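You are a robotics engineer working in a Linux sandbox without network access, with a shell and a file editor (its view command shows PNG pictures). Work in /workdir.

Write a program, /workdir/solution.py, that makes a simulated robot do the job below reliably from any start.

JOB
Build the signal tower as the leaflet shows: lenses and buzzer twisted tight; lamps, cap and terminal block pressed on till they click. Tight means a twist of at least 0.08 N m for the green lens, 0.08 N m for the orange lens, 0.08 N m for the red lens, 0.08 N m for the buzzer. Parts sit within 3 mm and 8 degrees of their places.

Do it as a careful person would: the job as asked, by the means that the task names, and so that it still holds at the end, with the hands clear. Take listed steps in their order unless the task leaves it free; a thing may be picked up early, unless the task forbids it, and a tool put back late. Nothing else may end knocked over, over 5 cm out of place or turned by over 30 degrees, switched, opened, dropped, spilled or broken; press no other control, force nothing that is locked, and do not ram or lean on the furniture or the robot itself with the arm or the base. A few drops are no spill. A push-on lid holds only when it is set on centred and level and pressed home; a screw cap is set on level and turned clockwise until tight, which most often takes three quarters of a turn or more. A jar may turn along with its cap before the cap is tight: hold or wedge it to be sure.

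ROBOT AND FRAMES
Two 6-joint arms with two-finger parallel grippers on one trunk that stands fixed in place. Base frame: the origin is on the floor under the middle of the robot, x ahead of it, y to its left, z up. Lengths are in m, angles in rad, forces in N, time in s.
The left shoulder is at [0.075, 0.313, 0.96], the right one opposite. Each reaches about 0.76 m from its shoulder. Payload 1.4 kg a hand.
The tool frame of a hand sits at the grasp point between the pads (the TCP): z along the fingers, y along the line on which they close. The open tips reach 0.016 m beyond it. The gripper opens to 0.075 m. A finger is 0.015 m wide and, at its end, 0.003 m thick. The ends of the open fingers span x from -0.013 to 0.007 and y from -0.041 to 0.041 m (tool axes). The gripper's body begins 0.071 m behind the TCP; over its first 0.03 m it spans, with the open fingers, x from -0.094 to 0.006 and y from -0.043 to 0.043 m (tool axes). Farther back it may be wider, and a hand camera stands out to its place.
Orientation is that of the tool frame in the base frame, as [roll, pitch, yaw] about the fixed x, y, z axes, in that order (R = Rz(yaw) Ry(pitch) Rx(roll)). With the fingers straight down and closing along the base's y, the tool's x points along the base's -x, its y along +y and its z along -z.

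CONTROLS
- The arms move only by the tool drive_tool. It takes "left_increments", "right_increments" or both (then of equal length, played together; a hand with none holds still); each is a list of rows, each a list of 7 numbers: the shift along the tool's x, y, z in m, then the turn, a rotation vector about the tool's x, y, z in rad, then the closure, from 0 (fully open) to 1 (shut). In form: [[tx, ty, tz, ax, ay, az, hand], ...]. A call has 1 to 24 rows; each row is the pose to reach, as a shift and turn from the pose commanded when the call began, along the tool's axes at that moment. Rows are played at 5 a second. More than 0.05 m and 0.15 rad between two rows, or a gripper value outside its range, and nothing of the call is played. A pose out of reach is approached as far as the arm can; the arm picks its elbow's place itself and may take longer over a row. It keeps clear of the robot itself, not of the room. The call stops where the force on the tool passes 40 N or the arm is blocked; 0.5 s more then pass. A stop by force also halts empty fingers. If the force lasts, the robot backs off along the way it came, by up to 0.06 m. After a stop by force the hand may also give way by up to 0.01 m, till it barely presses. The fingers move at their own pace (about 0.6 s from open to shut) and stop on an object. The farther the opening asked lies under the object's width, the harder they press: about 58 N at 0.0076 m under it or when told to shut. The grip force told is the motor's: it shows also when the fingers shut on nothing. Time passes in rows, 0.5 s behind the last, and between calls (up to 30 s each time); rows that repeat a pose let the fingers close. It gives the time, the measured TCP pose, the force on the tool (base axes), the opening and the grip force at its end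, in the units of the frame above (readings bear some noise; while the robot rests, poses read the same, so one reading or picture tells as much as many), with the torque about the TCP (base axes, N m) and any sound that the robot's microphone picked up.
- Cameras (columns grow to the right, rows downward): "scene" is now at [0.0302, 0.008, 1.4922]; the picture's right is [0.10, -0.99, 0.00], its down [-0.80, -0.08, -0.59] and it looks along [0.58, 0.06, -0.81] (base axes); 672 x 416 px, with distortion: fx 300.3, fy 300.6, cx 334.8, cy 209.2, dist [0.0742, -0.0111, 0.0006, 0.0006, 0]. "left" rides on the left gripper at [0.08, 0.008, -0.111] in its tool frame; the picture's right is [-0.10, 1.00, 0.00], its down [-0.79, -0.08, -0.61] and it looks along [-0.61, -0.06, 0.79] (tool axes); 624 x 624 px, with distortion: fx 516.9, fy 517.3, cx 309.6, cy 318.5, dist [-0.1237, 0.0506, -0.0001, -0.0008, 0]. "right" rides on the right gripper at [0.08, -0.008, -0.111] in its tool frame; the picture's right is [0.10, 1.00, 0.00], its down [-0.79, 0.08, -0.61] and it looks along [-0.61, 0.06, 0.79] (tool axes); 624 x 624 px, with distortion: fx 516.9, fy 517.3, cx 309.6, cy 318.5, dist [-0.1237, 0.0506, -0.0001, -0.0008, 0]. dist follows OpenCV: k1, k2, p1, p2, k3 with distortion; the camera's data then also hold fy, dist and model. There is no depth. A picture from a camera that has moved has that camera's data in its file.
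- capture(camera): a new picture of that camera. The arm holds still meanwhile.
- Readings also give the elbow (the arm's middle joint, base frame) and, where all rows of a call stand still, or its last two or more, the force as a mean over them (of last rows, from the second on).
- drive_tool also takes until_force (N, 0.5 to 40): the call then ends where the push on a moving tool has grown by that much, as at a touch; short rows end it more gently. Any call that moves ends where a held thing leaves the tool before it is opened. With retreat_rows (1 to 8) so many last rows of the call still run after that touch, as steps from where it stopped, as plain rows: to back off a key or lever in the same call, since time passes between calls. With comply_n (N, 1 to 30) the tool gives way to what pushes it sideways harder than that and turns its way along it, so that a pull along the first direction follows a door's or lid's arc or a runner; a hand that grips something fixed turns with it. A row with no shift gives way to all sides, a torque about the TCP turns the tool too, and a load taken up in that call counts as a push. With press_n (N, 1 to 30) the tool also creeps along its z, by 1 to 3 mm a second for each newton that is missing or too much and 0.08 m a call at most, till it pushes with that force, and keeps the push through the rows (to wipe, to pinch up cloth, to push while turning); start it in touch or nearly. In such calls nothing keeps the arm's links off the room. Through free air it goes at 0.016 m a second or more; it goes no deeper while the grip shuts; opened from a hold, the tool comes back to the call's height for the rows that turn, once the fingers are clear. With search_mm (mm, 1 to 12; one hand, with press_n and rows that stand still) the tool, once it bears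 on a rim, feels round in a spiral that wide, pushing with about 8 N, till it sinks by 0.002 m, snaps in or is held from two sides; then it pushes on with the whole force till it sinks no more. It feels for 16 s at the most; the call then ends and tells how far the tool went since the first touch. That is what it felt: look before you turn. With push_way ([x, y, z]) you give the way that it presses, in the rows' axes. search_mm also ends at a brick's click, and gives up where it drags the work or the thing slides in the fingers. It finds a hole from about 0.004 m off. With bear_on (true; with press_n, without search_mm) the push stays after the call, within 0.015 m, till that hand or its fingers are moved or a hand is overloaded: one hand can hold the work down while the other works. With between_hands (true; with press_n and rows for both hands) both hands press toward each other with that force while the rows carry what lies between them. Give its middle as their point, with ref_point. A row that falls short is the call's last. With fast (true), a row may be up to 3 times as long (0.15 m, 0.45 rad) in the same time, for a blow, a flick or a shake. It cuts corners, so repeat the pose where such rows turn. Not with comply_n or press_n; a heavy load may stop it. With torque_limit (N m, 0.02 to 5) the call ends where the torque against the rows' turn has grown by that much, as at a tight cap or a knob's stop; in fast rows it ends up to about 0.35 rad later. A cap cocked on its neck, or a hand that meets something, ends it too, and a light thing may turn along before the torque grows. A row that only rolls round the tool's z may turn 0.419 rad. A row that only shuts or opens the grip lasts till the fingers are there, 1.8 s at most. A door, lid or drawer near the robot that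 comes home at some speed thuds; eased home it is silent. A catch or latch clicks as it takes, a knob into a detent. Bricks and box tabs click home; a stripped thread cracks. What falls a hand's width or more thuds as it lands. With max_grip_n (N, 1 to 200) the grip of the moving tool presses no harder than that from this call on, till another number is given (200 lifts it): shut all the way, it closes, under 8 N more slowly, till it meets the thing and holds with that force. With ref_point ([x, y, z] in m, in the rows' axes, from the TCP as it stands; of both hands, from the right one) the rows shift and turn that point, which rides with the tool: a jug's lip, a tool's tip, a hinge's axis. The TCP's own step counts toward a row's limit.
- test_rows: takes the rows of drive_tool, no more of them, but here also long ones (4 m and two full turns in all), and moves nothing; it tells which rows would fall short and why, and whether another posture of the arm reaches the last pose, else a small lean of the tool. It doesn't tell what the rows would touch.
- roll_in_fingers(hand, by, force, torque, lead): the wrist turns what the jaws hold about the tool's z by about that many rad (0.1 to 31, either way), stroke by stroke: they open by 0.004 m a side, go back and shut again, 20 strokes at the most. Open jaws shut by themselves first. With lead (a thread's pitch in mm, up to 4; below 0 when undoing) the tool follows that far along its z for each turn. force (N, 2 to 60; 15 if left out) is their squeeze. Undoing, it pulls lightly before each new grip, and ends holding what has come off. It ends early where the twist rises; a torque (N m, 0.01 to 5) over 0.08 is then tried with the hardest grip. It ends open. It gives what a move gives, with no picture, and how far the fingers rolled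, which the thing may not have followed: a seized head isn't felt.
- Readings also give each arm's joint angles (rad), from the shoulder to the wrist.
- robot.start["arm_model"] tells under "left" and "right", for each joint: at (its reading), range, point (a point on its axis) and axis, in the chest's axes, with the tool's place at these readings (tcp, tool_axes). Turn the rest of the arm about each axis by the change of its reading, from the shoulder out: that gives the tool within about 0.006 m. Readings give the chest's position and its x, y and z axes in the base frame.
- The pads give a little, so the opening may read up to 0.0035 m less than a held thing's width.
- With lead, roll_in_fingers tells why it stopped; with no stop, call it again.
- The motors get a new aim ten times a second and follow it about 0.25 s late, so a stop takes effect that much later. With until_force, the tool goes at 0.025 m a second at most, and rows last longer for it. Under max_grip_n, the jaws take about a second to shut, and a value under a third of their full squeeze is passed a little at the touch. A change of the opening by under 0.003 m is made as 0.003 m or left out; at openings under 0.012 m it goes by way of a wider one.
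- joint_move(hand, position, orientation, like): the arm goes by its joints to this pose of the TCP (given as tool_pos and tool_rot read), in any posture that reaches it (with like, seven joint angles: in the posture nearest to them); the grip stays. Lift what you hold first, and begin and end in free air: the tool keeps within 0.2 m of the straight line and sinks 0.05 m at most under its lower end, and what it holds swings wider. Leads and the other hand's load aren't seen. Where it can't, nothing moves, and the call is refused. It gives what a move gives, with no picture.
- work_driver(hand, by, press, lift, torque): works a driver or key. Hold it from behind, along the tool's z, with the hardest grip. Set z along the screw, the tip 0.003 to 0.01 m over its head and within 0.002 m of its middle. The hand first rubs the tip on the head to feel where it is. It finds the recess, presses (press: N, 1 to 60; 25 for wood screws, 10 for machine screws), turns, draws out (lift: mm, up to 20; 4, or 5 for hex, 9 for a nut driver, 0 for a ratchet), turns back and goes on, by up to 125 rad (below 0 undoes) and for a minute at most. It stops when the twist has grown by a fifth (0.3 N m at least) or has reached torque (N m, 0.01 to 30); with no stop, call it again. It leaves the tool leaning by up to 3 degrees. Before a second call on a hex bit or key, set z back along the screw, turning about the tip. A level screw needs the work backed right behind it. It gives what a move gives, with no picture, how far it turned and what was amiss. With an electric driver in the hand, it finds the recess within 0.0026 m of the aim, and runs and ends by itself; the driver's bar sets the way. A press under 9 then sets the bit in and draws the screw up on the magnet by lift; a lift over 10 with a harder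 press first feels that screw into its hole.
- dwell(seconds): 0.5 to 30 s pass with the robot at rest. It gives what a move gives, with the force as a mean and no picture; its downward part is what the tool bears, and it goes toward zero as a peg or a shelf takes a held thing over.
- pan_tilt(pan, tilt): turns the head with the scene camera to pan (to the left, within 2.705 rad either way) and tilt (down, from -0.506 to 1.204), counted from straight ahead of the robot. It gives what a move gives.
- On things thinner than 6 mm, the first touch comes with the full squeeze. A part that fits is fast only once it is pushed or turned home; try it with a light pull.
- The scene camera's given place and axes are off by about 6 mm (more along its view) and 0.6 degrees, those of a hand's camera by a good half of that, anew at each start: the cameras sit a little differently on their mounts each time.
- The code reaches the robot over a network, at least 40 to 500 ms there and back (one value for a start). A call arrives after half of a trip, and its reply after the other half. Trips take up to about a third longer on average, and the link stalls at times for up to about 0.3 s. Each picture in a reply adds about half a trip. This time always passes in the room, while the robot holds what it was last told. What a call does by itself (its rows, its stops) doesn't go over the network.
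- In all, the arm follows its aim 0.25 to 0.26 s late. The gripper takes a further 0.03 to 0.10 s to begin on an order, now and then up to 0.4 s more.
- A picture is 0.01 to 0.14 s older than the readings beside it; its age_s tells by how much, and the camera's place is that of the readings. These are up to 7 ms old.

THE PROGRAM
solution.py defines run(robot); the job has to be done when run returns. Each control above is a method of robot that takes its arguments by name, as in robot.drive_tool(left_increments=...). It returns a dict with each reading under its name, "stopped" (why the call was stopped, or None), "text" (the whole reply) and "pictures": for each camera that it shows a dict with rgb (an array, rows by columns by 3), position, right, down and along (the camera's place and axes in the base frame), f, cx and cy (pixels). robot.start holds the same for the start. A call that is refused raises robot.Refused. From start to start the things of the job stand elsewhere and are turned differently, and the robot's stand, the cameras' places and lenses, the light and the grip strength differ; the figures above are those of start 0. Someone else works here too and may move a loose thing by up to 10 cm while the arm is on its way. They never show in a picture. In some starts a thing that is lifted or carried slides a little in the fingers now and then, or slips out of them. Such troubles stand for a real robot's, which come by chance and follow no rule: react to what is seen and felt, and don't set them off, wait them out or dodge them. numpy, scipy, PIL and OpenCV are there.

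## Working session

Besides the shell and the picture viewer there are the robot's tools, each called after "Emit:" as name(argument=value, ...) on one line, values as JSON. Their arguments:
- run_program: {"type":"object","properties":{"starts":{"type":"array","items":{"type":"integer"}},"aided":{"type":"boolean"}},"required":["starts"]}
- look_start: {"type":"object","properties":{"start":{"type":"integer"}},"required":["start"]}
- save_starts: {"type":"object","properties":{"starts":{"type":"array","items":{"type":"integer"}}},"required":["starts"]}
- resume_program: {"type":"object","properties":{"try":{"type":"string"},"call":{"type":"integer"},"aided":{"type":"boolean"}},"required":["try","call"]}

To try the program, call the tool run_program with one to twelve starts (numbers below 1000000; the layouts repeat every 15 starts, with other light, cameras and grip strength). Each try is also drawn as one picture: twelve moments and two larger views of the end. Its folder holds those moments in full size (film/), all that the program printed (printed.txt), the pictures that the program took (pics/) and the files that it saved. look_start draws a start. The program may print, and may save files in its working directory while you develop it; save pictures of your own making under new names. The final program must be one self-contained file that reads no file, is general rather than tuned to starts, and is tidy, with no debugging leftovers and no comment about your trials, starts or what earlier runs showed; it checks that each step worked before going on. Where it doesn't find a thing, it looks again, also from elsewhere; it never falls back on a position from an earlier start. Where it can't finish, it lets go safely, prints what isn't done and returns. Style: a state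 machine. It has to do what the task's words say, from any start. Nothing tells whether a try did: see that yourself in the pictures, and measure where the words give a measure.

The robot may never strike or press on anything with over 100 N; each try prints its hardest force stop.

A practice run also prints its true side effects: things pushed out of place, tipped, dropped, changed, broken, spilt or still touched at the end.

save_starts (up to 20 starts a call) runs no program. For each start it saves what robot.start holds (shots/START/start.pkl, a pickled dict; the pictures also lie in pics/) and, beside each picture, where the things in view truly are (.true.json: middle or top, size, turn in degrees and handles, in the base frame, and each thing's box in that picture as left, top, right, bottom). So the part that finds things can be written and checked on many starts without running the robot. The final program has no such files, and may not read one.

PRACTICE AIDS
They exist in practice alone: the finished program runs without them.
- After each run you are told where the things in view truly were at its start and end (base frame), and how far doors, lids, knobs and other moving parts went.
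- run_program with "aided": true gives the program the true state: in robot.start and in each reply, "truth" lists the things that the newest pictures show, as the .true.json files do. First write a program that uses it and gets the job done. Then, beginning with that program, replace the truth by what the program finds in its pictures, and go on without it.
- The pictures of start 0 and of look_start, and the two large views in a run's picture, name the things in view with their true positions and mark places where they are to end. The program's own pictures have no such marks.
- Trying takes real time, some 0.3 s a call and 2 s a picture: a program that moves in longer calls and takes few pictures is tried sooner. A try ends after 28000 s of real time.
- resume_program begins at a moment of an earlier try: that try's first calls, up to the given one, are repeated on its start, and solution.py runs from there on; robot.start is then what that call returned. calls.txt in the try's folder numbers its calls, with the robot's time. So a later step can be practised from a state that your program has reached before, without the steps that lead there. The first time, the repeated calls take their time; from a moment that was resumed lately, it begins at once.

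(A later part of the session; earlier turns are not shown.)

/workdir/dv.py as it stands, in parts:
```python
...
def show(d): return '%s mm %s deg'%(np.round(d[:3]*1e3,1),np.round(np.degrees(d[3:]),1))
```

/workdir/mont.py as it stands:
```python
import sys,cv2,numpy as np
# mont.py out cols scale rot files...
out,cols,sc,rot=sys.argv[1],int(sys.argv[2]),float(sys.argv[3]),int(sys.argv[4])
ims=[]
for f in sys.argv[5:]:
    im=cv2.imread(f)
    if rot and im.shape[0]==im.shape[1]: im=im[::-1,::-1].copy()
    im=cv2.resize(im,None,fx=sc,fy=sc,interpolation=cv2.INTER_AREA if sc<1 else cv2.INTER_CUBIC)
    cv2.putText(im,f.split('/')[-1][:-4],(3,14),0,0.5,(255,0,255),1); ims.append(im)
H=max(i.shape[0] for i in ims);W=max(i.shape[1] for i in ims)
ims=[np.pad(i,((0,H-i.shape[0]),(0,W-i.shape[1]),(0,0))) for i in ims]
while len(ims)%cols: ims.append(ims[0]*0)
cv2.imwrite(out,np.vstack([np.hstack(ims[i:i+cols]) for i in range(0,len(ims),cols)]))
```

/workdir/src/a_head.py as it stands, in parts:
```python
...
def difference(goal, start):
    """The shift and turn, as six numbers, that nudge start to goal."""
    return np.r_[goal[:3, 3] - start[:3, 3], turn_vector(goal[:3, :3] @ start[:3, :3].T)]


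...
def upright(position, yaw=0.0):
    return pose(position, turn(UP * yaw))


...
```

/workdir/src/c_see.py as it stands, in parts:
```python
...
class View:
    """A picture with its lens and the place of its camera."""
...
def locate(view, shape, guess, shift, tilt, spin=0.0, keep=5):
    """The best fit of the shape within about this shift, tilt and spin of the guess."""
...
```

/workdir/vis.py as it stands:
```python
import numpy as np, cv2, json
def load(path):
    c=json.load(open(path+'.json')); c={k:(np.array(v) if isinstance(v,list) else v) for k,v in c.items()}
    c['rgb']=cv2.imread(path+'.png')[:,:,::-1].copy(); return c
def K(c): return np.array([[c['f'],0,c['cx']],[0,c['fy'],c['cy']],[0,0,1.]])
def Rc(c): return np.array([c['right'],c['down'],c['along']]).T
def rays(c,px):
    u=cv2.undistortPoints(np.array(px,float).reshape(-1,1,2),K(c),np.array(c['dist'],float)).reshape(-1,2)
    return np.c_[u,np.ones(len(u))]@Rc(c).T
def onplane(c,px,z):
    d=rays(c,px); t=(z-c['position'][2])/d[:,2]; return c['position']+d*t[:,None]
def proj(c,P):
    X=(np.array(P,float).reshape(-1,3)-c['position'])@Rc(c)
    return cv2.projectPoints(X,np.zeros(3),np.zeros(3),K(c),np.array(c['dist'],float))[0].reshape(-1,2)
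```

Emit:
run_program(starts=[2,5,13], aided=true)

```text
start 2: the program ran to its end; ended at 118 s after 102 calls; force stops 0; side effects: none; picture: runs/006_start2/film.png
truly, at the start (base frame, m): tower foot middle [0.506, 0.043, 0.765], turned -104.0 degrees; joint ring middle [0.382, -0.191, 0.769], turned -74.0 degrees; joint ring middle [0.429, -0.36, 0.769], turned -74.0 degrees; joint ring middle [0.46, -0.169, 0.769], turned -74.0 degrees; joint ring middle [0.506, -0.339, 0.769], turned -74.0 degrees; green lamp middle [0.382, 0.385, 0.774], turned -91.0 degrees; green lens middle [0.545, 0.206, 0.781], turned -91.0 degrees; orange lamp middle [0.38, 0.209, 0.774], turned -91.0 degrees; orange lens middle [0.461, 0.295, 0.781], turned -91.0 degrees; red lamp middle [0.381, 0.297, 0.774], turned -91.0 degrees; red lens middle [0.547, 0.382, 0.781], turned -91.0 degrees; buzzer middle [0.541, -0.146, 0.776], turned -74.0 degrees; tower cap middle [0.588, -0.316, 0.767], turned -74.0 degrees; terminal block middle [0.406, -0.275, 0.765], turned -74.0 degrees; tower fittings board middle [0.483, -0.254, 0.753], turned -74.0 degrees; tower parts board middle [0.461, 0.295, 0.75], turned -91.0 degrees
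truly, at the end (base frame, m): tower foot middle [0.506, 0.043, 0.765], turned -104.0 degrees; joint ring middle [0.382, -0.191, 0.769], turned -74.0 degrees; joint ring middle [0.429, -0.36, 0.769], turned -74.0 degrees; joint ring middle [0.46, -0.169, 0.769], turned -74.0 degrees; joint ring middle [0.506, -0.339, 0.769], turned -74.0 degrees; green lamp middle [0.382, 0.385, 0.774], turned -91.0 degrees; green lens middle [0.545, 0.206, 0.781], turned -91.0 degrees; orange lamp middle [0.38, 0.209, 0.774], turned -91.0 degrees; orange lens middle [0.461, 0.295, 0.781], turned -91.0 degrees; red lamp middle [0.381, 0.297, 0.774], turned -91.0 degrees; red lens middle [0.547, 0.382, 0.781], turned -91.0 degrees; buzzer middle [0.541, -0.146, 0.776], turned -74.0 degrees; tower cap middle [0.588, -0.316, 0.767], turned -74.0 degrees; terminal block middle [0.406, -0.275, 0.765], turned -74.0 degrees; tower parts board middle [0.461, 0.295, 0.75], turned -91.0 degrees; tower fittings board middle [0.483, -0.254, 0.753], turned -74.0 degrees
] err [-0.9  0.8  2.5] [ 2.  -5.  -1.4] F [-2.4, -0.8, 0.5] T [0.02, -0.02, -0.02] w 0.075 0.1  
to r 85.8 p [505.2  41.6 831.5] err [-0.8 -1.4 -3.5] [-1.   5.9 -0.6] F [2.0, 1.2, 0.0] T [-0.01, 0.05, 0.0] w 0.075 0.1  
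to r 87.8 p [505.5  41.5 831. ] err [-0.5 -1.5 -4. ] [-5.7  9.5  2. ] F [1.1, 0.9, -0.2] T [0.04, 0.01, 0.07] w 0.075 0.0  
to r 90.0 p [506.8  43.3 838.6] err [0.8 0.3 3.6] [ 6.  -4.4  4.4] F [-2.0, -1.6, 0.1] T [0.05, 0.02, 0.02] w 0.075 0.1  
to r 91.9 p [506.8  42.5 836.7] err [ 0.8 -0.5  1.7] [-0.6 -4.   0.5] F [-2.7, -1.6, -0.5] T [0.04, -0.01, 0.02] w 0.075 0.0  
to r 94.4 p [504.9  43.  831.6] err [-1.1  0.  -3.4] [-3.4  2.4 -2. ] F [1.0, 1.5, 0.2] T [0.02, 0.04, -0.04] w 0.075 0.0  
to r 96.3 p [505.5  43.2 846.3] err [-0.5  0.2 -3.7] [-4.1  7.   0.2] F [2.3, 2.1, -0.8] T [-0.02, 0.02, -0.03] w 0.075 0.1  
to r 98.2 p [505.8  43.3 861.4] err [-0.2  0.3  1.4] [ 3.3 -5.   0.6] F [0.0, -0.2, 0.6] T [-0.01, 0.01, 0.04] w 0.075 0.1  
to r 100.0 p [505.2  43.2 823.1] err [-0.8  0.2  3.1] [ 1.5 -2.7  0.6] F [-0.7, 0.6, 0.5] T [-0.01, 0.03, 0.03] w 0.075 0.2  
to r 101.5 p [505.6  43.6 895.3] err [-0.4  0.6 -4.7] [-5.1  6.2  0.7] F [-2.1, 0.0, -1.2] T [0.04, -0.07, 0.01] w 0.075 0.0  
to r 103.7 p [ 540.8 -145.6  858.3] err [-0.2  0.4 -1.7] [3.3 4.2 0.1] F [4.3, 1.7, -0.5] T [0.0, 0.05, -0.06] w 0.075 0.0  
to r 105.3 p [ 541.9 -145.3  818.8] err [0.9 0.7 1.8] [ 4.5 -4.8  0.9] F [0.2, -0.1, 0.7] T [-0.03, 0.02, -0.04] w 0.075 0.0  
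to r 106.4 p [ 540.4 -145.8  853.1] err [-0.6  0.2 -3.9] [0.3 3.2 1.7] F [-0.3, 0.0, -2.1] T [0.03, -0.05, 0.03] w 0.075 0.2  
to r 108.6 p [ 588.2 -314.3  861.2] err [0.2 1.7 1.2] [-1.4 -6.   4.7] F [-4.2, 1.4, 0.1] T [-0.03, -0.01, -0.03] w 0.075 0.1  
to r 110.3 p [ 588.2 -315.4  802.3] err [0.2 0.6 3.3] [-3.  -3.9  1.5] F [-1.1, 0.7, 0.8] T [-0.01, 0.03, -0.03] w 0.075 0.0  
to r 111.5 p [ 585.  -315.7  835.8] err [-3.   0.3 -3.2] [-2.7  4.1  1.5] F [1.3, 0.2, -0.9] T [-0.02, -0.05, -0.03] w 0.075 0.1  
to r 113.6 p [ 408.4 -276.   860.3] err [ 2.4 -1.   0.3] [-3.1  2.8 -4.7] F [4.1, -0.6, 0.3] T [-0.04, 0.04, 0.03] w 0.075 0.1  
to r 115.4 p [ 408.9 -274.5  805.5] err [2.9 0.5 2.5] [-0.9 -5.1  1.5] F [-0.8, 0.0, 1.3] T [0.0, 0.05, 0.03] w 0.075 0.0  
to r 116.5 p [ 405.6 -274.2  841.4] err [-0.4  0.8 -1.6] [-1.6  3.9  4.5] F [1.7, 0.7, -4.0] T [-0.03, -0.07, 0.01] w 0.075 0.1  
jm r 117.9 p [ 249.5 -479.8  978. ] err [-0.5  0.2 -2. ] [ 5.1  4.8 -1.1] F [3.8, -1.2, 0.9] T [-0.08, -0.01, -0.07] w 0.075 0.0

start 5: the program ran to its end; ended at 113 s after 102 calls; force stops 0; side effects: none; picture: runs/006_start5/film.png
truly, at the start (base frame, m): tower foot middle [0.502, 0.197, 0.765], turned 89.0 degrees; joint ring middle [0.355, 0.052, 0.769], turned -99.0 degrees; joint ring middle [0.327, -0.122, 0.769], turned -99.0 degrees; joint ring middle [0.434, 0.039, 0.769], turned -99.0 degrees; joint ring middle [0.406, -0.134, 0.769], turned -99.0 degrees; green lamp middle [0.418, 0.546, 0.774], turned -89.0 degrees; green lens middle [0.585, 0.371, 0.781], turned -89.0 degrees; orange lamp middle [0.42, 0.37, 0.774], turned -89.0 degrees; orange lens middle [0.499, 0.458, 0.781], turned -89.0 degrees; red lamp middle [0.419, 0.458, 0.774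], turned -89.0 degrees; red lens middle [0.583, 0.547, 0.781], turned -89.0 degrees; buzzer middle [0.518, 0.026, 0.776], turned -99.0 degrees; tower cap middle [0.49, -0.148, 0.767], turned -99.0 degrees; terminal block middle [0.341, -0.035, 0.765], turned -99.0 degrees; tower parts board middle [0.499, 0.458, 0.75], turned -89.0 degrees; tower fittings board middle [0.42, -0.048, 0.753], turned -99.0 degrees
truly, at the end (base frame, m): tower foot middle [0.502, 0.197, 0.765], turned 89.0 degrees; joint ring middle [0.355, 0.052, 0.769], turned -99.0 degrees; joint ring middle [0.327, -0.122, 0.769], turned -99.0 degrees; joint ring middle [0.434, 0.039, 0.769], turned -99.0 degrees; joint ring middle [0.406, -0.134, 0.769], turned -99.0 degrees; green lamp middle [0.418, 0.546, 0.774], turned -89.0 degrees; green lens middle [0.585, 0.371, 0.781], turned -89.0 degrees; orange lamp middle [0.42, 0.37, 0.774], turned -89.0 degrees; orange lens middle [0.499, 0.458, 0.781], turned -89.0 degrees; red lamp middle [0.419, 0.458, 0.774], turned -89.0 degrees; red lens middle [0.583, 0.547, 0.781], turned -89.0 degrees; buzzer middle [0.518, 0.026, 0.776], turned -99.0 degrees; tower cap middle [0.49, -0.148, 0.767], turned -99.0 degrees; terminal block middle [0.341, -0.035, 0.765], turned -99.0 degrees; tower parts board middle [0.499, 0.458, 0.75], turned -89.0 degrees; tower fittings board middle [0.42, -0.048, 0.753], turned -99.0 degrees
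: 1']
to r 89.4 p [497.8 194.  835.4] err [-4.2 -3.   0.4] [  8.6  -8.8 268.1] F [-2.9, -3.1, -0.4] T [0.05, -0.03, -0.04] w 0.0751 0.0  ['stops so far: 1']
to r 91.3 p [498.2 193.4 845. ] err [-3.8 -3.6 -5. ] [ -0.4   1.2 269.1] F [3.3, 2.2, -1.3] T [-0.04, -0.01, -0.05] w 0.0751 0.0  ['stops so far: 1']
to r 93.1 p [500.  192.3 862.1] err [-2.  -4.7  2.1] [ 11.4  -4.7 268.3] F [-7.0, -7.6, -0.4] T [0.04, -0.02, -0.01] w 0.0751 0.1  ['stops so far: 1']
to r 94.8 p [499.8 192.7 821.4] err [-2.2 -4.3  1.4] [  8.8  -1.3 268.7] F [2.9, 3.0, -0.1] T [0.01, 0.06, 0.0] w 0.0751 0.0  ['stops so far: 1']
to r 96.3 p [497.8 192.4 893.8] err [-4.2 -4.6 -6.2] [ -3.7   5.2 268.5] F [-8.2, -9.4, -1.5] T [0.08, -0.08, 0.01] w 0.0751 0.0  ['stops so far: 1']
to r 98.4 p [560.   33.8 861.5] err [42.   7.8  1.5] [  7.9  -7.7 272.4] F [7.1, 4.2, 0.8] T [-0.03, 0.08, -0.02] w 0.0751 0.0  ['stops so far: 1']
to r 100.0 p [560.4  34.5 820. ] err [42.4  8.5  3. ] [  6.5  -7.6 271.6] F [-0.4, 1.2, 0.2] T [-0.02, 0.03, -0.01] w 0.0751 0.2  ['stops so far: 1']
to r 101.0 p [559.   32.8 849.4] err [41.   6.8 -7.6] [  0.5   6.  271.4] F [-5.0, -2.4, -1.3] T [0.09, -0.02, -0.04] w 0.0751 0.0  ['stops so far: 1']
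to r 103.2 p [ 579.2 -142.8  855.3] err [89.2  5.2 -4.7] [ -0.2   3.3 268.8] F [6.1, 1.6, -0.5] T [0.0, 0.0, -0.05] w 0.0751 0.2  ['stops so far: 1']
to r 105.0 p [ 580.  -141.9  800.8] err [90.   6.1  1.8] [  1.1  -8.4 268.6] F [0.6, -0.2, 1.1] T [0.01, 0.01, 0.0] w 0.0751 0.0  ['stops so far: 1']
to r 106.1 p [ 579.4 -142.4  832.8] err [89.4  5.6 -6.2] [  0.4   0.2 268.2] F [-1.6, 1.2, -1.2] T [0.04, -0.08, -0.05] w 0.0751 0.1  ['stops so far: 1']
to r 108.2 p [406.9 -74.4 855.9] err [ 65.9 -39.4  -4.1] [  4.9  -0.3 263.7] F [5.3, 1.7, -0.4] T [-0.01, 0.01, 0.03] w 0.0751 0.0  ['stops so far: 1']
to r 110.0 p [408.3 -73.6 803.2] err [ 67.3 -38.6   0.2] [  7.8 -11.  263.7] F [0.1, 0.9, 1.0] T [-0.01, 0.01, -0.04] w 0.0751 0.0  ['stops so far: 1']
to r 111.2 p [405.3 -75.5 838.8] err [ 64.3 -40.5  -4.2] [  1.6   0.4 265.5] F [-4.9, -2.4, 0.4] T [0.03, -0.04, -0.08] w 0.0751 0.1  ['stops so far: 1']
jm r 112.8 p [ 343.8 -370.6  950.3] err [ 93.8 109.4 -29.7] [ 130.1 -112.1  636.8] F [-0.3, 3.0, -0.3] T [0.0, -0.06, 0.08] w 0.0751 0.0 stopped (right hand): the arm was blocked; the commanded pose is now the measured one ['the right forearm leant on something, up to 26 N', 'stops so far: 2', 'stopped (right hand): the arm was blocked; the commanded pose is now the measured one']

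start 13: the program ran to its end; ended at 159 s after 102 calls; force stops 0; side effects: none; picture: runs/006_start13/film.png
truly, at the start (base frame, m): tower foot middle [0.57, 0.03, 0.765], turned 36.0 degrees; joint ring middle [0.464, -0.145, 0.769], turned -113.0 degrees; joint ring middle [0.394, -0.306, 0.769], turned -113.0 degrees; joint ring middle [0.538, -0.177, 0.769], turned -113.0 degrees; joint ring middle [0.468, -0.338, 0.769], turned -113.0 degrees; green lamp middle [0.421, 0.371, 0.774], turned -79.0 degrees; green lens middle [0.617, 0.231, 0.781], turned -79.0 degrees; orange lamp middle [0.455, 0.199, 0.774], turned -79.0 degrees; orange lens middle [0.517, 0.3, 0.781], turned -79.0 degrees; red lamp middle [0.438, 0.285, 0.774], turned -79.0 degrees; red lens middle [0.583, 0.403, 0.781], turned -79.0 degrees; buzzer middle [0.615, -0.21, 0.776], turned -113.0 degrees; tower cap middle [0.545, -0.372, 0.767], turned -113.0 degrees; terminal block middle [0.429, -0.225, 0.765], turned -113.0 degrees; tower fittings board middle [0.502, -0.257, 0.753], turned -113.0 degrees; tower parts board middle [0.517, 0.3, 0.75], turned -79.0 degrees
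truly, at the end (base frame, m): tower foot middle [0.57, 0.03, 0.765], turned 36.0 degrees; joint ring middle [0.464, -0.145, 0.769], turned -113.0 degrees; joint ring middle [0.394, -0.306, 0.769], turned -113.0 degrees; joint ring middle [0.538, -0.177, 0.769], turned -113.0 degrees; joint ring middle [0.468, -0.338, 0.769], turned -113.0 degrees; green lamp middle [0.421, 0.371, 0.774], turned -79.0 degrees; green lens middle [0.617, 0.231, 0.781], turned -79.0 degrees; orange lamp middle [0.455, 0.199, 0.774], turned -79.0 degrees; orange lens middle [0.517, 0.3, 0.781], turned -79.0 degrees; red lamp middle [0.438, 0.285, 0.774], turned -79.0 degrees; red lens middle [0.583, 0.403, 0.781], turned -79.0 degrees; buzzer middle [0.615, -0.21, 0.776], turned -113.0 degrees; tower cap middle [0.545, -0.372, 0.767], turned -113.0 degrees; terminal block middle [0.429, -0.225, 0.765], turned -113.0 degrees; tower fittings board middle [0.502, -0.257, 0.753], turned -113.0 degrees; tower parts board middle [0.517, 0.3, 0.75], turned -79.0 degrees
3.7  1.6 -3.3] F [-6.2, -2.3, -1.5] T [-0.02, 0.0, -0.02] w 0.075 0.0  
to r 114.5 p [570.9  29.4 833.2] err [ 0.9 -0.6 -1.8] [-1.7  4.4  6.9] F [2.5, 1.9, -0.3] T [-0.03, -0.01, 0.04] w 0.075 0.1  
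to r 117.3 p [568.4  27.8 830.2] err [-1.6 -2.2 -4.8] [-6.9  8.6 -0.8] F [0.5, 0.5, -1.1] T [-0.02, 0.04, 0.02] w 0.075 0.0  
to r 120.0 p [570.9  30.4 839.2] err [0.9 0.4 4.2] [ 0.7 -8.   1.1] F [-1.0, -1.6, 0.6] T [0.0, -0.01, 0.03] w 0.075 0.1  
to r 122.8 p [570.5  29.6 837.4] err [ 0.5 -0.4  2.4] [ 3.5 -3.5  0.1] F [-3.4, -2.7, 0.0] T [0.02, 0.01, -0.02] w 0.075 0.0  
to r 126.2 p [569.   29.7 830.3] err [-1.  -0.3 -4.7] [-1.2  4.  -0.6] F [2.4, 2.0, -0.3] T [-0.03, 0.02, -0.05] w 0.075 0.1  
to r 129.0 p [568.4  30.6 844.9] err [-1.6  0.6 -5.1] [-10.7   8.5  -1.1] F [2.4, 1.7, -0.9] T [-0.03, 0.0, -0.04] w 0.075 0.1  
to r 131.8 p [568.6  30.5 863.1] err [-1.4  0.5  3.1] [ 6.4 -5.4  2.9] F [-2.2, -1.4, -0.1] T [0.06, -0.03, 0.01] w 0.075 0.1  
to r 134.4 p [571.1  32.6 828.7] err [1.1 2.6 8.7] [ 13.5 -16.3   2.9] F [1.0, 0.5, 1.0] T [0.04, -0.01, 0.01] w 0.075 0.0  
to r 136.8 p [570.1  29.8 895.2] err [ 0.1 -0.2 -4.8] [-1.9  4.7  2.5] F [1.8, 0.8, -1.0] T [0.02, -0.06, -0.01] w 0.075 0.1  
to r 139.7 p [ 613.5 -209.5  861.7] err [-1.5  0.5  1.7] [  1.3 -10.9   4.5] F [-5.9, -0.3, 0.9] T [0.0, -0.02, -0.03] w 0.075 0.1  
to r 141.6 p [ 614.3 -210.2  818.8] err [-0.7 -0.2  1.8] [ 0.8 -8.   2.5] F [-0.4, 0.7, 0.9] T [0.02, 0.0, -0.01] w 0.075 0.0  
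to r 143.8 p [ 612.9 -209.7  853.7] err [-2.1  0.3 -3.3] [-0.3  4.   5.1] F [-1.8, 0.0, -0.1] T [-0.01, -0.06, -0.02] w 0.075 0.1  
to r 146.3 p [ 544.2 -371.   857.9] err [-0.8  1.  -2.1] [-3.1  4.5  7. ] F [8.0, -0.5, -1.1] T [0.0, 0.08, 0.01] w 0.075 0.0  
to r 148.4 p [ 546.2 -371.3  801.1] err [1.2 0.7 2.1] [-3.7 -5.5  3.6] F [-0.6, 0.2, 1.3] T [0.01, 0.02, 0.0] w 0.075 0.0  
to r 150.3 p [ 543.7 -371.1  835.3] err [-1.3  0.9 -3.7] [-2.3  4.4  1.6] F [-0.2, 0.1, -2.0] T [0.03, -0.02, 0.01] w 0.075 0.1  
to r 152.9 p [ 426.1 -227.8  859. ] err [-2.9 -2.8 -1. ] [ 0.1  6.1 -1. ] F [4.2, -0.4, -1.0] T [0.01, 0.09, -0.04] w 0.075 0.0  
to r 155.1 p [ 430.6 -225.   807.1] err [1.6 0.  4.1] [ 1.7 -6.8  2.3] F [0.0, -0.1, 1.2] T [0.02, 0.02, 0.0] w 0.075 0.1  
to r 157.1 p [ 427.9 -225.2  840.8] err [-1.1 -0.2 -2.2] [-0.7  6.   2.4] F [1.0, -0.2, -2.5] T [0.02, -0.06, 0.03] w 0.075 0.1  
jm r 158.8 p [ 249.2 -480.5  978.7] err [-0.8 -0.5 -1.3] [ 2.9  6.8 19. ] F [1.2, -0.3, -2.1] T [-0.06, 0.01, 0.09] w 0.075 0.1
```

```bash
cd /workdir; grep -n -m3 -B3 "stops so far" runs/006_start5/printed.txt | cut -c1-330; python3 mont.py tmp/a.png 2 1 0 runs/006_start5/film/08* runs/006_start5/film/11*; cat > t2.py <<'EOF'
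from dv import *
SH={'tower foot':POST,'green lamp':LAMP,'orange lamp':LAMP,'green lens':LENS,'red lens':LENS,'buzzer':BUZZER,'tower cap':CAP,'terminal block':BLOCK}
for run in sys.argv[1:]:
    D=pickle.load(open(run+'/log.pkl','rb')); out=[]
    T={t['name']:t for t in D['start']['truth']}
    for e in D['log']:
        if e['tag'] not in SH: continue
        t=T[e['tag']]; g=upright([*t['centre'][:2],t['foot_top_z'][1]],np.radians(t['yaw'])); h=e['cam']
        v=View(e['pic']); f=locate(v,SH[e['tag']],g,0.018,0.1,0.1 if 'block' in e['tag'] else 0)
        q=np.array(e['read'][h+'_joint angles'])[[0,1,3,4,5,6]]
        print(h[0],e['tag'][:11],show(difference(f.place,g)),'%.2f'%f.support,q); out.append((h,e['tag'],g,f.place,v.place,q,f.support))
    pickle.dump((D['start']['arm_model'],out),open(run+'/fits.pkl','wb'))
EOF
python3 t2.py runs/006_start2 > tmp/o2 & python3 t2.py runs/006_start13 > tmp/o13; wait; cat tmp/o2 tmp/o13
```

```text
1-jm l 1.6 p [250.7 481.7 979.6] err [ 0.7  1.7 -0.4] [ 8.   2.1 -0.5] F [-0.3, -0.1, 0.4] T [0.04, 0.0, 0.02] w 0.0751 0.0  
2-dwell l 2.6 p [250.5 480.8 979.5] err [ 0.5  0.8 -0.5] [ 4.6  4.3 -0.8] F [0.1, 0.8, 1.3] T [0.09, 0.03, 0.0] w 0.0751 0.1  
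3:jm r 3.9 p [ 314.7 -374.2  958.8] err [ 64.7 105.8 -21.2] [156.2  55.2 654.9] F [1.2, 3.4, -0.6] T [0.04, -0.09, 0.07] w 0.0751 0.1 stopped (right hand): the arm was blocked (hand on something outside); the commanded pose is now the measured one ['the right forearm leant on something, up to 36 N', 'stops so far: 1', 'stopped (
4:dwell r 5.0 p [ 314.  -375.3  958.9] err [ 64.  104.7 -21.1] [150.2  61.8 641.6] F [1.1, 4.2, -0.3] T [-0.07, 0.05, 0.17] w 0.0748 0.0  ['stops so far: 1']
5:jm l 6.7 p [503.  195.1 903.9] err [ 1.  -1.9  3.9] [  0.7  -8.4 -11.2] F [-2.1, -0.1, -0.1] T [0.0, 0.06, -0.05] w 0.0751 0.1  ['the right forearm leant on something, up to 6 N', 'stops so far: 1']
l tower foot [-4.3 -6.9  7.3] mm [-3.7 -0.7  0. ] deg 0.91 [0.52 0.65 1.64 0.2  1.57 0.  ]
l tower foot [ -3.6 -10.7   7.8] mm [-3.8 -1.5  0. ] deg 0.89 [0.57 0.67 1.6  0.26 1.8  0.32]
l tower foot [ -1.4 -12.1   7.2] mm [-3.8 -2.3  0. ] deg 0.87 [0.61 0.74 1.46 0.45 2.02 0.67]
l tower foot [-2.3 -8.9  7.9] mm [-3.7 -1.5  0. ] deg 0.88 [0.57 0.68 1.59 0.26 1.81 0.33]
l tower foot [-3.8 -6.8  7.7] mm [-3.4 -0.7  0. ] deg 0.86 [0.52 0.66 1.64 0.2  1.57 0.  ]
l tower foot [-5.3 -4.2  7.3] mm [-3.1  0.2  0. ] deg 0.89 [ 0.47  0.67  1.59  0.26  1.34 -0.32]
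l tower foot [-4.8 -0.9  6.3] mm [-2.1  0.7  0. ] deg 0.91 [ 0.43  0.73  1.46  0.45  1.13 -0.67]
l tower foot [-4.5 -8.3  7.9] mm [-3.4 -0.6  0. ] deg 0.88 [0.52 0.66 1.64 0.2  1.57 0.  ]
l tower foot [-6.1 -8.7  8.9] mm [-4.4 -0.  -0. ] deg 0.87 [ 0.52  0.54  1.93 -0.22  1.57  0.  ]
l tower foot [-4.9 -8.5  8.2] mm [-3.6 -0.4 -0. ] deg 0.94 [0.52 0.61 1.6  0.28 1.57 0.  ]
l tower foot [-4.7 -7.6  7.4] mm [-3.3 -0.5  0. ] deg 0.84 [0.52 0.68 1.66 0.15 1.57 0.  ]
l green lamp [-0.6  0.5  5.6] mm [-1.8 -0.1  0. ] deg 0.75 [-0.26  0.1   2.51 -0.13  1.58  0.  ]
l orange lamp [-3.2 -6.2  5.7] mm [-2.3  0.1  0. ] deg 0.78 [ 0.28  0.1   2.52 -0.13  1.57  0.01]
l green lens [-2.5 -3.2  5.9] mm [-2.5 -1.1  0. ] deg 0.76 [ 0.19  0.6   1.76  0.13  1.57 -0.  ]
l red lens [-0.7 -0.4  6. ] mm [-1.6 -1.7  0. ] deg 0.89 [-0.16  0.6   1.76  0.13  1.57 -0.  ]
r tower foot [ 3.9 11.7  5. ] mm [ 0.8 -1.5 -0. ] deg 0.83 [0.66 0.82 1.33 0.34 1.57 0.  ]
r tower foot [ 1.4 13.4  5.3] mm [ 1.7 -1.5 -0. ] deg 0.83 [ 0.61  0.85  1.27  0.4   1.34 -0.32]
r tower foot [-1.2 13.7  5.5] mm [ 2.1 -1.3 -0. ] deg 0.80 [ 0.58  0.93  1.1   0.61  1.13 -0.67]
r tower foot [ 0.2 14.8  5.6] mm [ 1.5 -1.6 -0. ] deg 0.81 [ 0.61  0.86  1.28  0.4   1.33 -0.32]
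r tower foot [ 2.6 13.5  5.2] mm [ 0.9 -1.3  0. ] deg 0.81 [ 0.65  0.84  1.32  0.34  1.57 -0.  ]
r tower foot [ 3.8 10.9  4.6] mm [ 0.3 -0.8 -0. ] deg 0.84 [0.7  0.85 1.28 0.4  1.8  0.32]
r tower foot [4.4 8.1 3.8] mm [-0.1 -0.2  0. ] deg 0.84 [0.74 0.94 1.1  0.61 2.01 0.67]
r tower foot [ 3.9 11.9  5. ] mm [ 0.8 -1.3 -0. ] deg 0.82 [0.66 0.83 1.33 0.33 1.57 0.  ]
r tower foot [ 4.1 10.7  7.5] mm [ 0.2 -1.9  0. ] deg 0.87 [ 0.66  0.69  1.67 -0.11  1.57  0.  ]
r tower foot [ 3.1 12.2  5.3] mm [ 0.8 -1.5 -0. ] deg 0.91 [0.66 0.79 1.29 0.4  1.57 0.  ]
r tower foot [ 2.8 13.   4.9] mm [ 0.5 -1.3  0. ] deg 0.81 [0.66 0.84 1.35 0.29 1.57 0.  ]
r buzzer [6.9 7.4 2.6] mm [-0.3 -0.8 -0. ] deg 0.76 [0.31 0.65 1.72 0.12 1.57 0.  ]
r tower cap [8.5 2.4 2.4] mm [-1.1 -0.6  0. ] deg 0.86 [-0.03  0.76  1.6   0.13  1.57 -0.  ]
r terminal bl [8.7 5.5 0.5] mm [-1.6 -0.9  1.4] deg 0.98 [ 0.07  0.22  2.47 -0.21  1.57 -0.  ]
l tower foot [-5.7  5.7 -2.2] mm [-0.5  1.1  0. ] deg 0.93 [0.49 0.88 1.23 0.38 1.57 0.  ]
l tower foot [-7.2  2.4 -1.7] mm [-0.3  0.9 -0. ] deg 0.93 [0.53 0.91 1.17 0.45 1.8  0.32]
l tower foot [-7.   0.3 -1. ] mm [-0.2  0.7  0. ] deg 0.91 [0.57 1.01 0.95 0.68 2.01 0.67]
l tower foot [-5.7  4.1 -1.5] mm [-0.3  0.8  0. ] deg 0.92 [0.53 0.92 1.16 0.45 1.81 0.32]
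l tower foot [-5.1  6.2 -1.6] mm [-0.3  1.3 -0. ] deg 0.91 [0.49 0.9  1.22 0.39 1.58 0.  ]
l tower foot [-4.1  8.6 -2.3] mm [-0.6  1.5  0. ] deg 0.92 [ 0.45  0.91  1.16  0.45  1.34 -0.31]
l tower foot [-1.9  9.8 -1.6] mm [-0.4  1.8  0. ] deg 0.94 [ 0.41  1.    0.97  0.67  1.13 -0.66]
l tower foot [-5.8  4.9 -1.3] mm [-0.3  1.1  0. ] deg 0.92 [ 0.48  0.9   1.21  0.39  1.57 -0.01]
l tower foot [-5.3  4.2 -4.6] mm [-0.8  1.4 -0. ] deg 0.94 [ 0.48  0.74  1.58 -0.07  1.57  0.  ]
l tower foot [-6.5  5.3 -2. ] mm [-0.7  1.3  0. ] deg 0.96 [ 0.49  0.86  1.18  0.46  1.57 -0.  ]
l tower foot [-5.1  5.7 -2.3] mm [-0.4  1.2 -0. ] deg 0.90 [ 0.49  0.91  1.24  0.34  1.57 -0.  ]
l green lamp [-5.8 -0.4 -4.7] mm [-0.8  2.8  0. ] deg 0.76 [-0.19  0.22  2.37 -0.1   1.57  0.  ]
l orange lamp [-5.9  2.3 -4.5] mm [-0.4  2.5 -0. ] deg 0.75 [ 0.25  0.34  2.2  -0.06  1.57  0.  ]
l green lens [-5.7  1.6 -4.2] mm [-0.3  1.3 -0. ] deg 0.90 [ 0.12  0.83  1.35  0.31  1.57 -0.  ]
l red lens [-6.2  0.2 -4.1] mm [-0.5  1.4  0. ] deg 0.94 [-0.2   0.73  1.53  0.23  1.57  0.  ]
r tower foot [-10.8   6.9  12.8] mm [-1.  -2.7  0. ] deg 0.26 [ 0.58  0.9   1.26  0.17  1.57 -0.  ]
r tower foot [-5.1  2.5 17.7] mm [-1.9 -4.7 -0. ] deg 0.33 [ 0.52  0.93  1.19  0.25  1.29 -0.29]
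r tower foot [ 2.2 -0.2 16.1] mm [ 2.4 -6.8  0. ] deg 0.40 [ 0.47  1.06  0.95  0.52  1.03 -0.62]
r tower foot [-6.1  3.3 18.5] mm [ 1.5 -6.2 -0. ] deg 0.35 [ 0.51  0.96  1.17  0.27  1.28 -0.3 ]
r tower foot [29.7  0.6 11.9] mm [8.2 0.1 0. ] deg 0.16 [0.57 0.92 1.26 0.18 1.57 0.  ]
r tower foot [-3.5 16.8 15.3] mm [-2.  4.  0.] deg 0.21 [0.63 0.94 1.18 0.26 1.86 0.29]
r tower foot [-7.7 17.  20. ] mm [ 6.  -2.4  0. ] deg 0.19 [0.68 1.06 0.93 0.53 2.11 0.63]
r tower foot [23.9 -4.5 14.9] mm [-1.  -4.1 -0. ] deg 0.20 [0.57 0.92 1.26 0.17 1.57 0.  ]
r tower foot [-14.    5.3  14.1] mm [-1.7 -1.9 -0. ] deg 0.23 [ 0.58  0.81  1.58 -0.28  1.58 -0.  ]
r tower foot [ 2.2 20.9  4.2] mm [-2.2  2.9 -0. ] deg 0.18 [0.58 0.87 1.23 0.24 1.57 0.  ]
r tower foot [21.8 -5.  13.1] mm [ 5.1 -4.2  0. ] deg 0.19 [0.58 0.92 1.27 0.13 1.57 0.  ]
r buzzer [10.7  4.2 16.5] mm [-1.1 -7.  -0. ] deg 0.87 [ 0.16  0.84  1.37  0.27  1.57 -0.  ]
r tower cap [ 9.3 -7.3 16.3] mm [-3.2  0.   0. ] deg 0.41 [-0.14  0.65  1.81  0.02  1.57 -0.  ]
r terminal bl [10.9  6.8 13.8] mm [-1.  -6.9 -0.6] deg 0.93 [ 0.2   0.3   2.35 -0.17  1.57 -0.  ]
```

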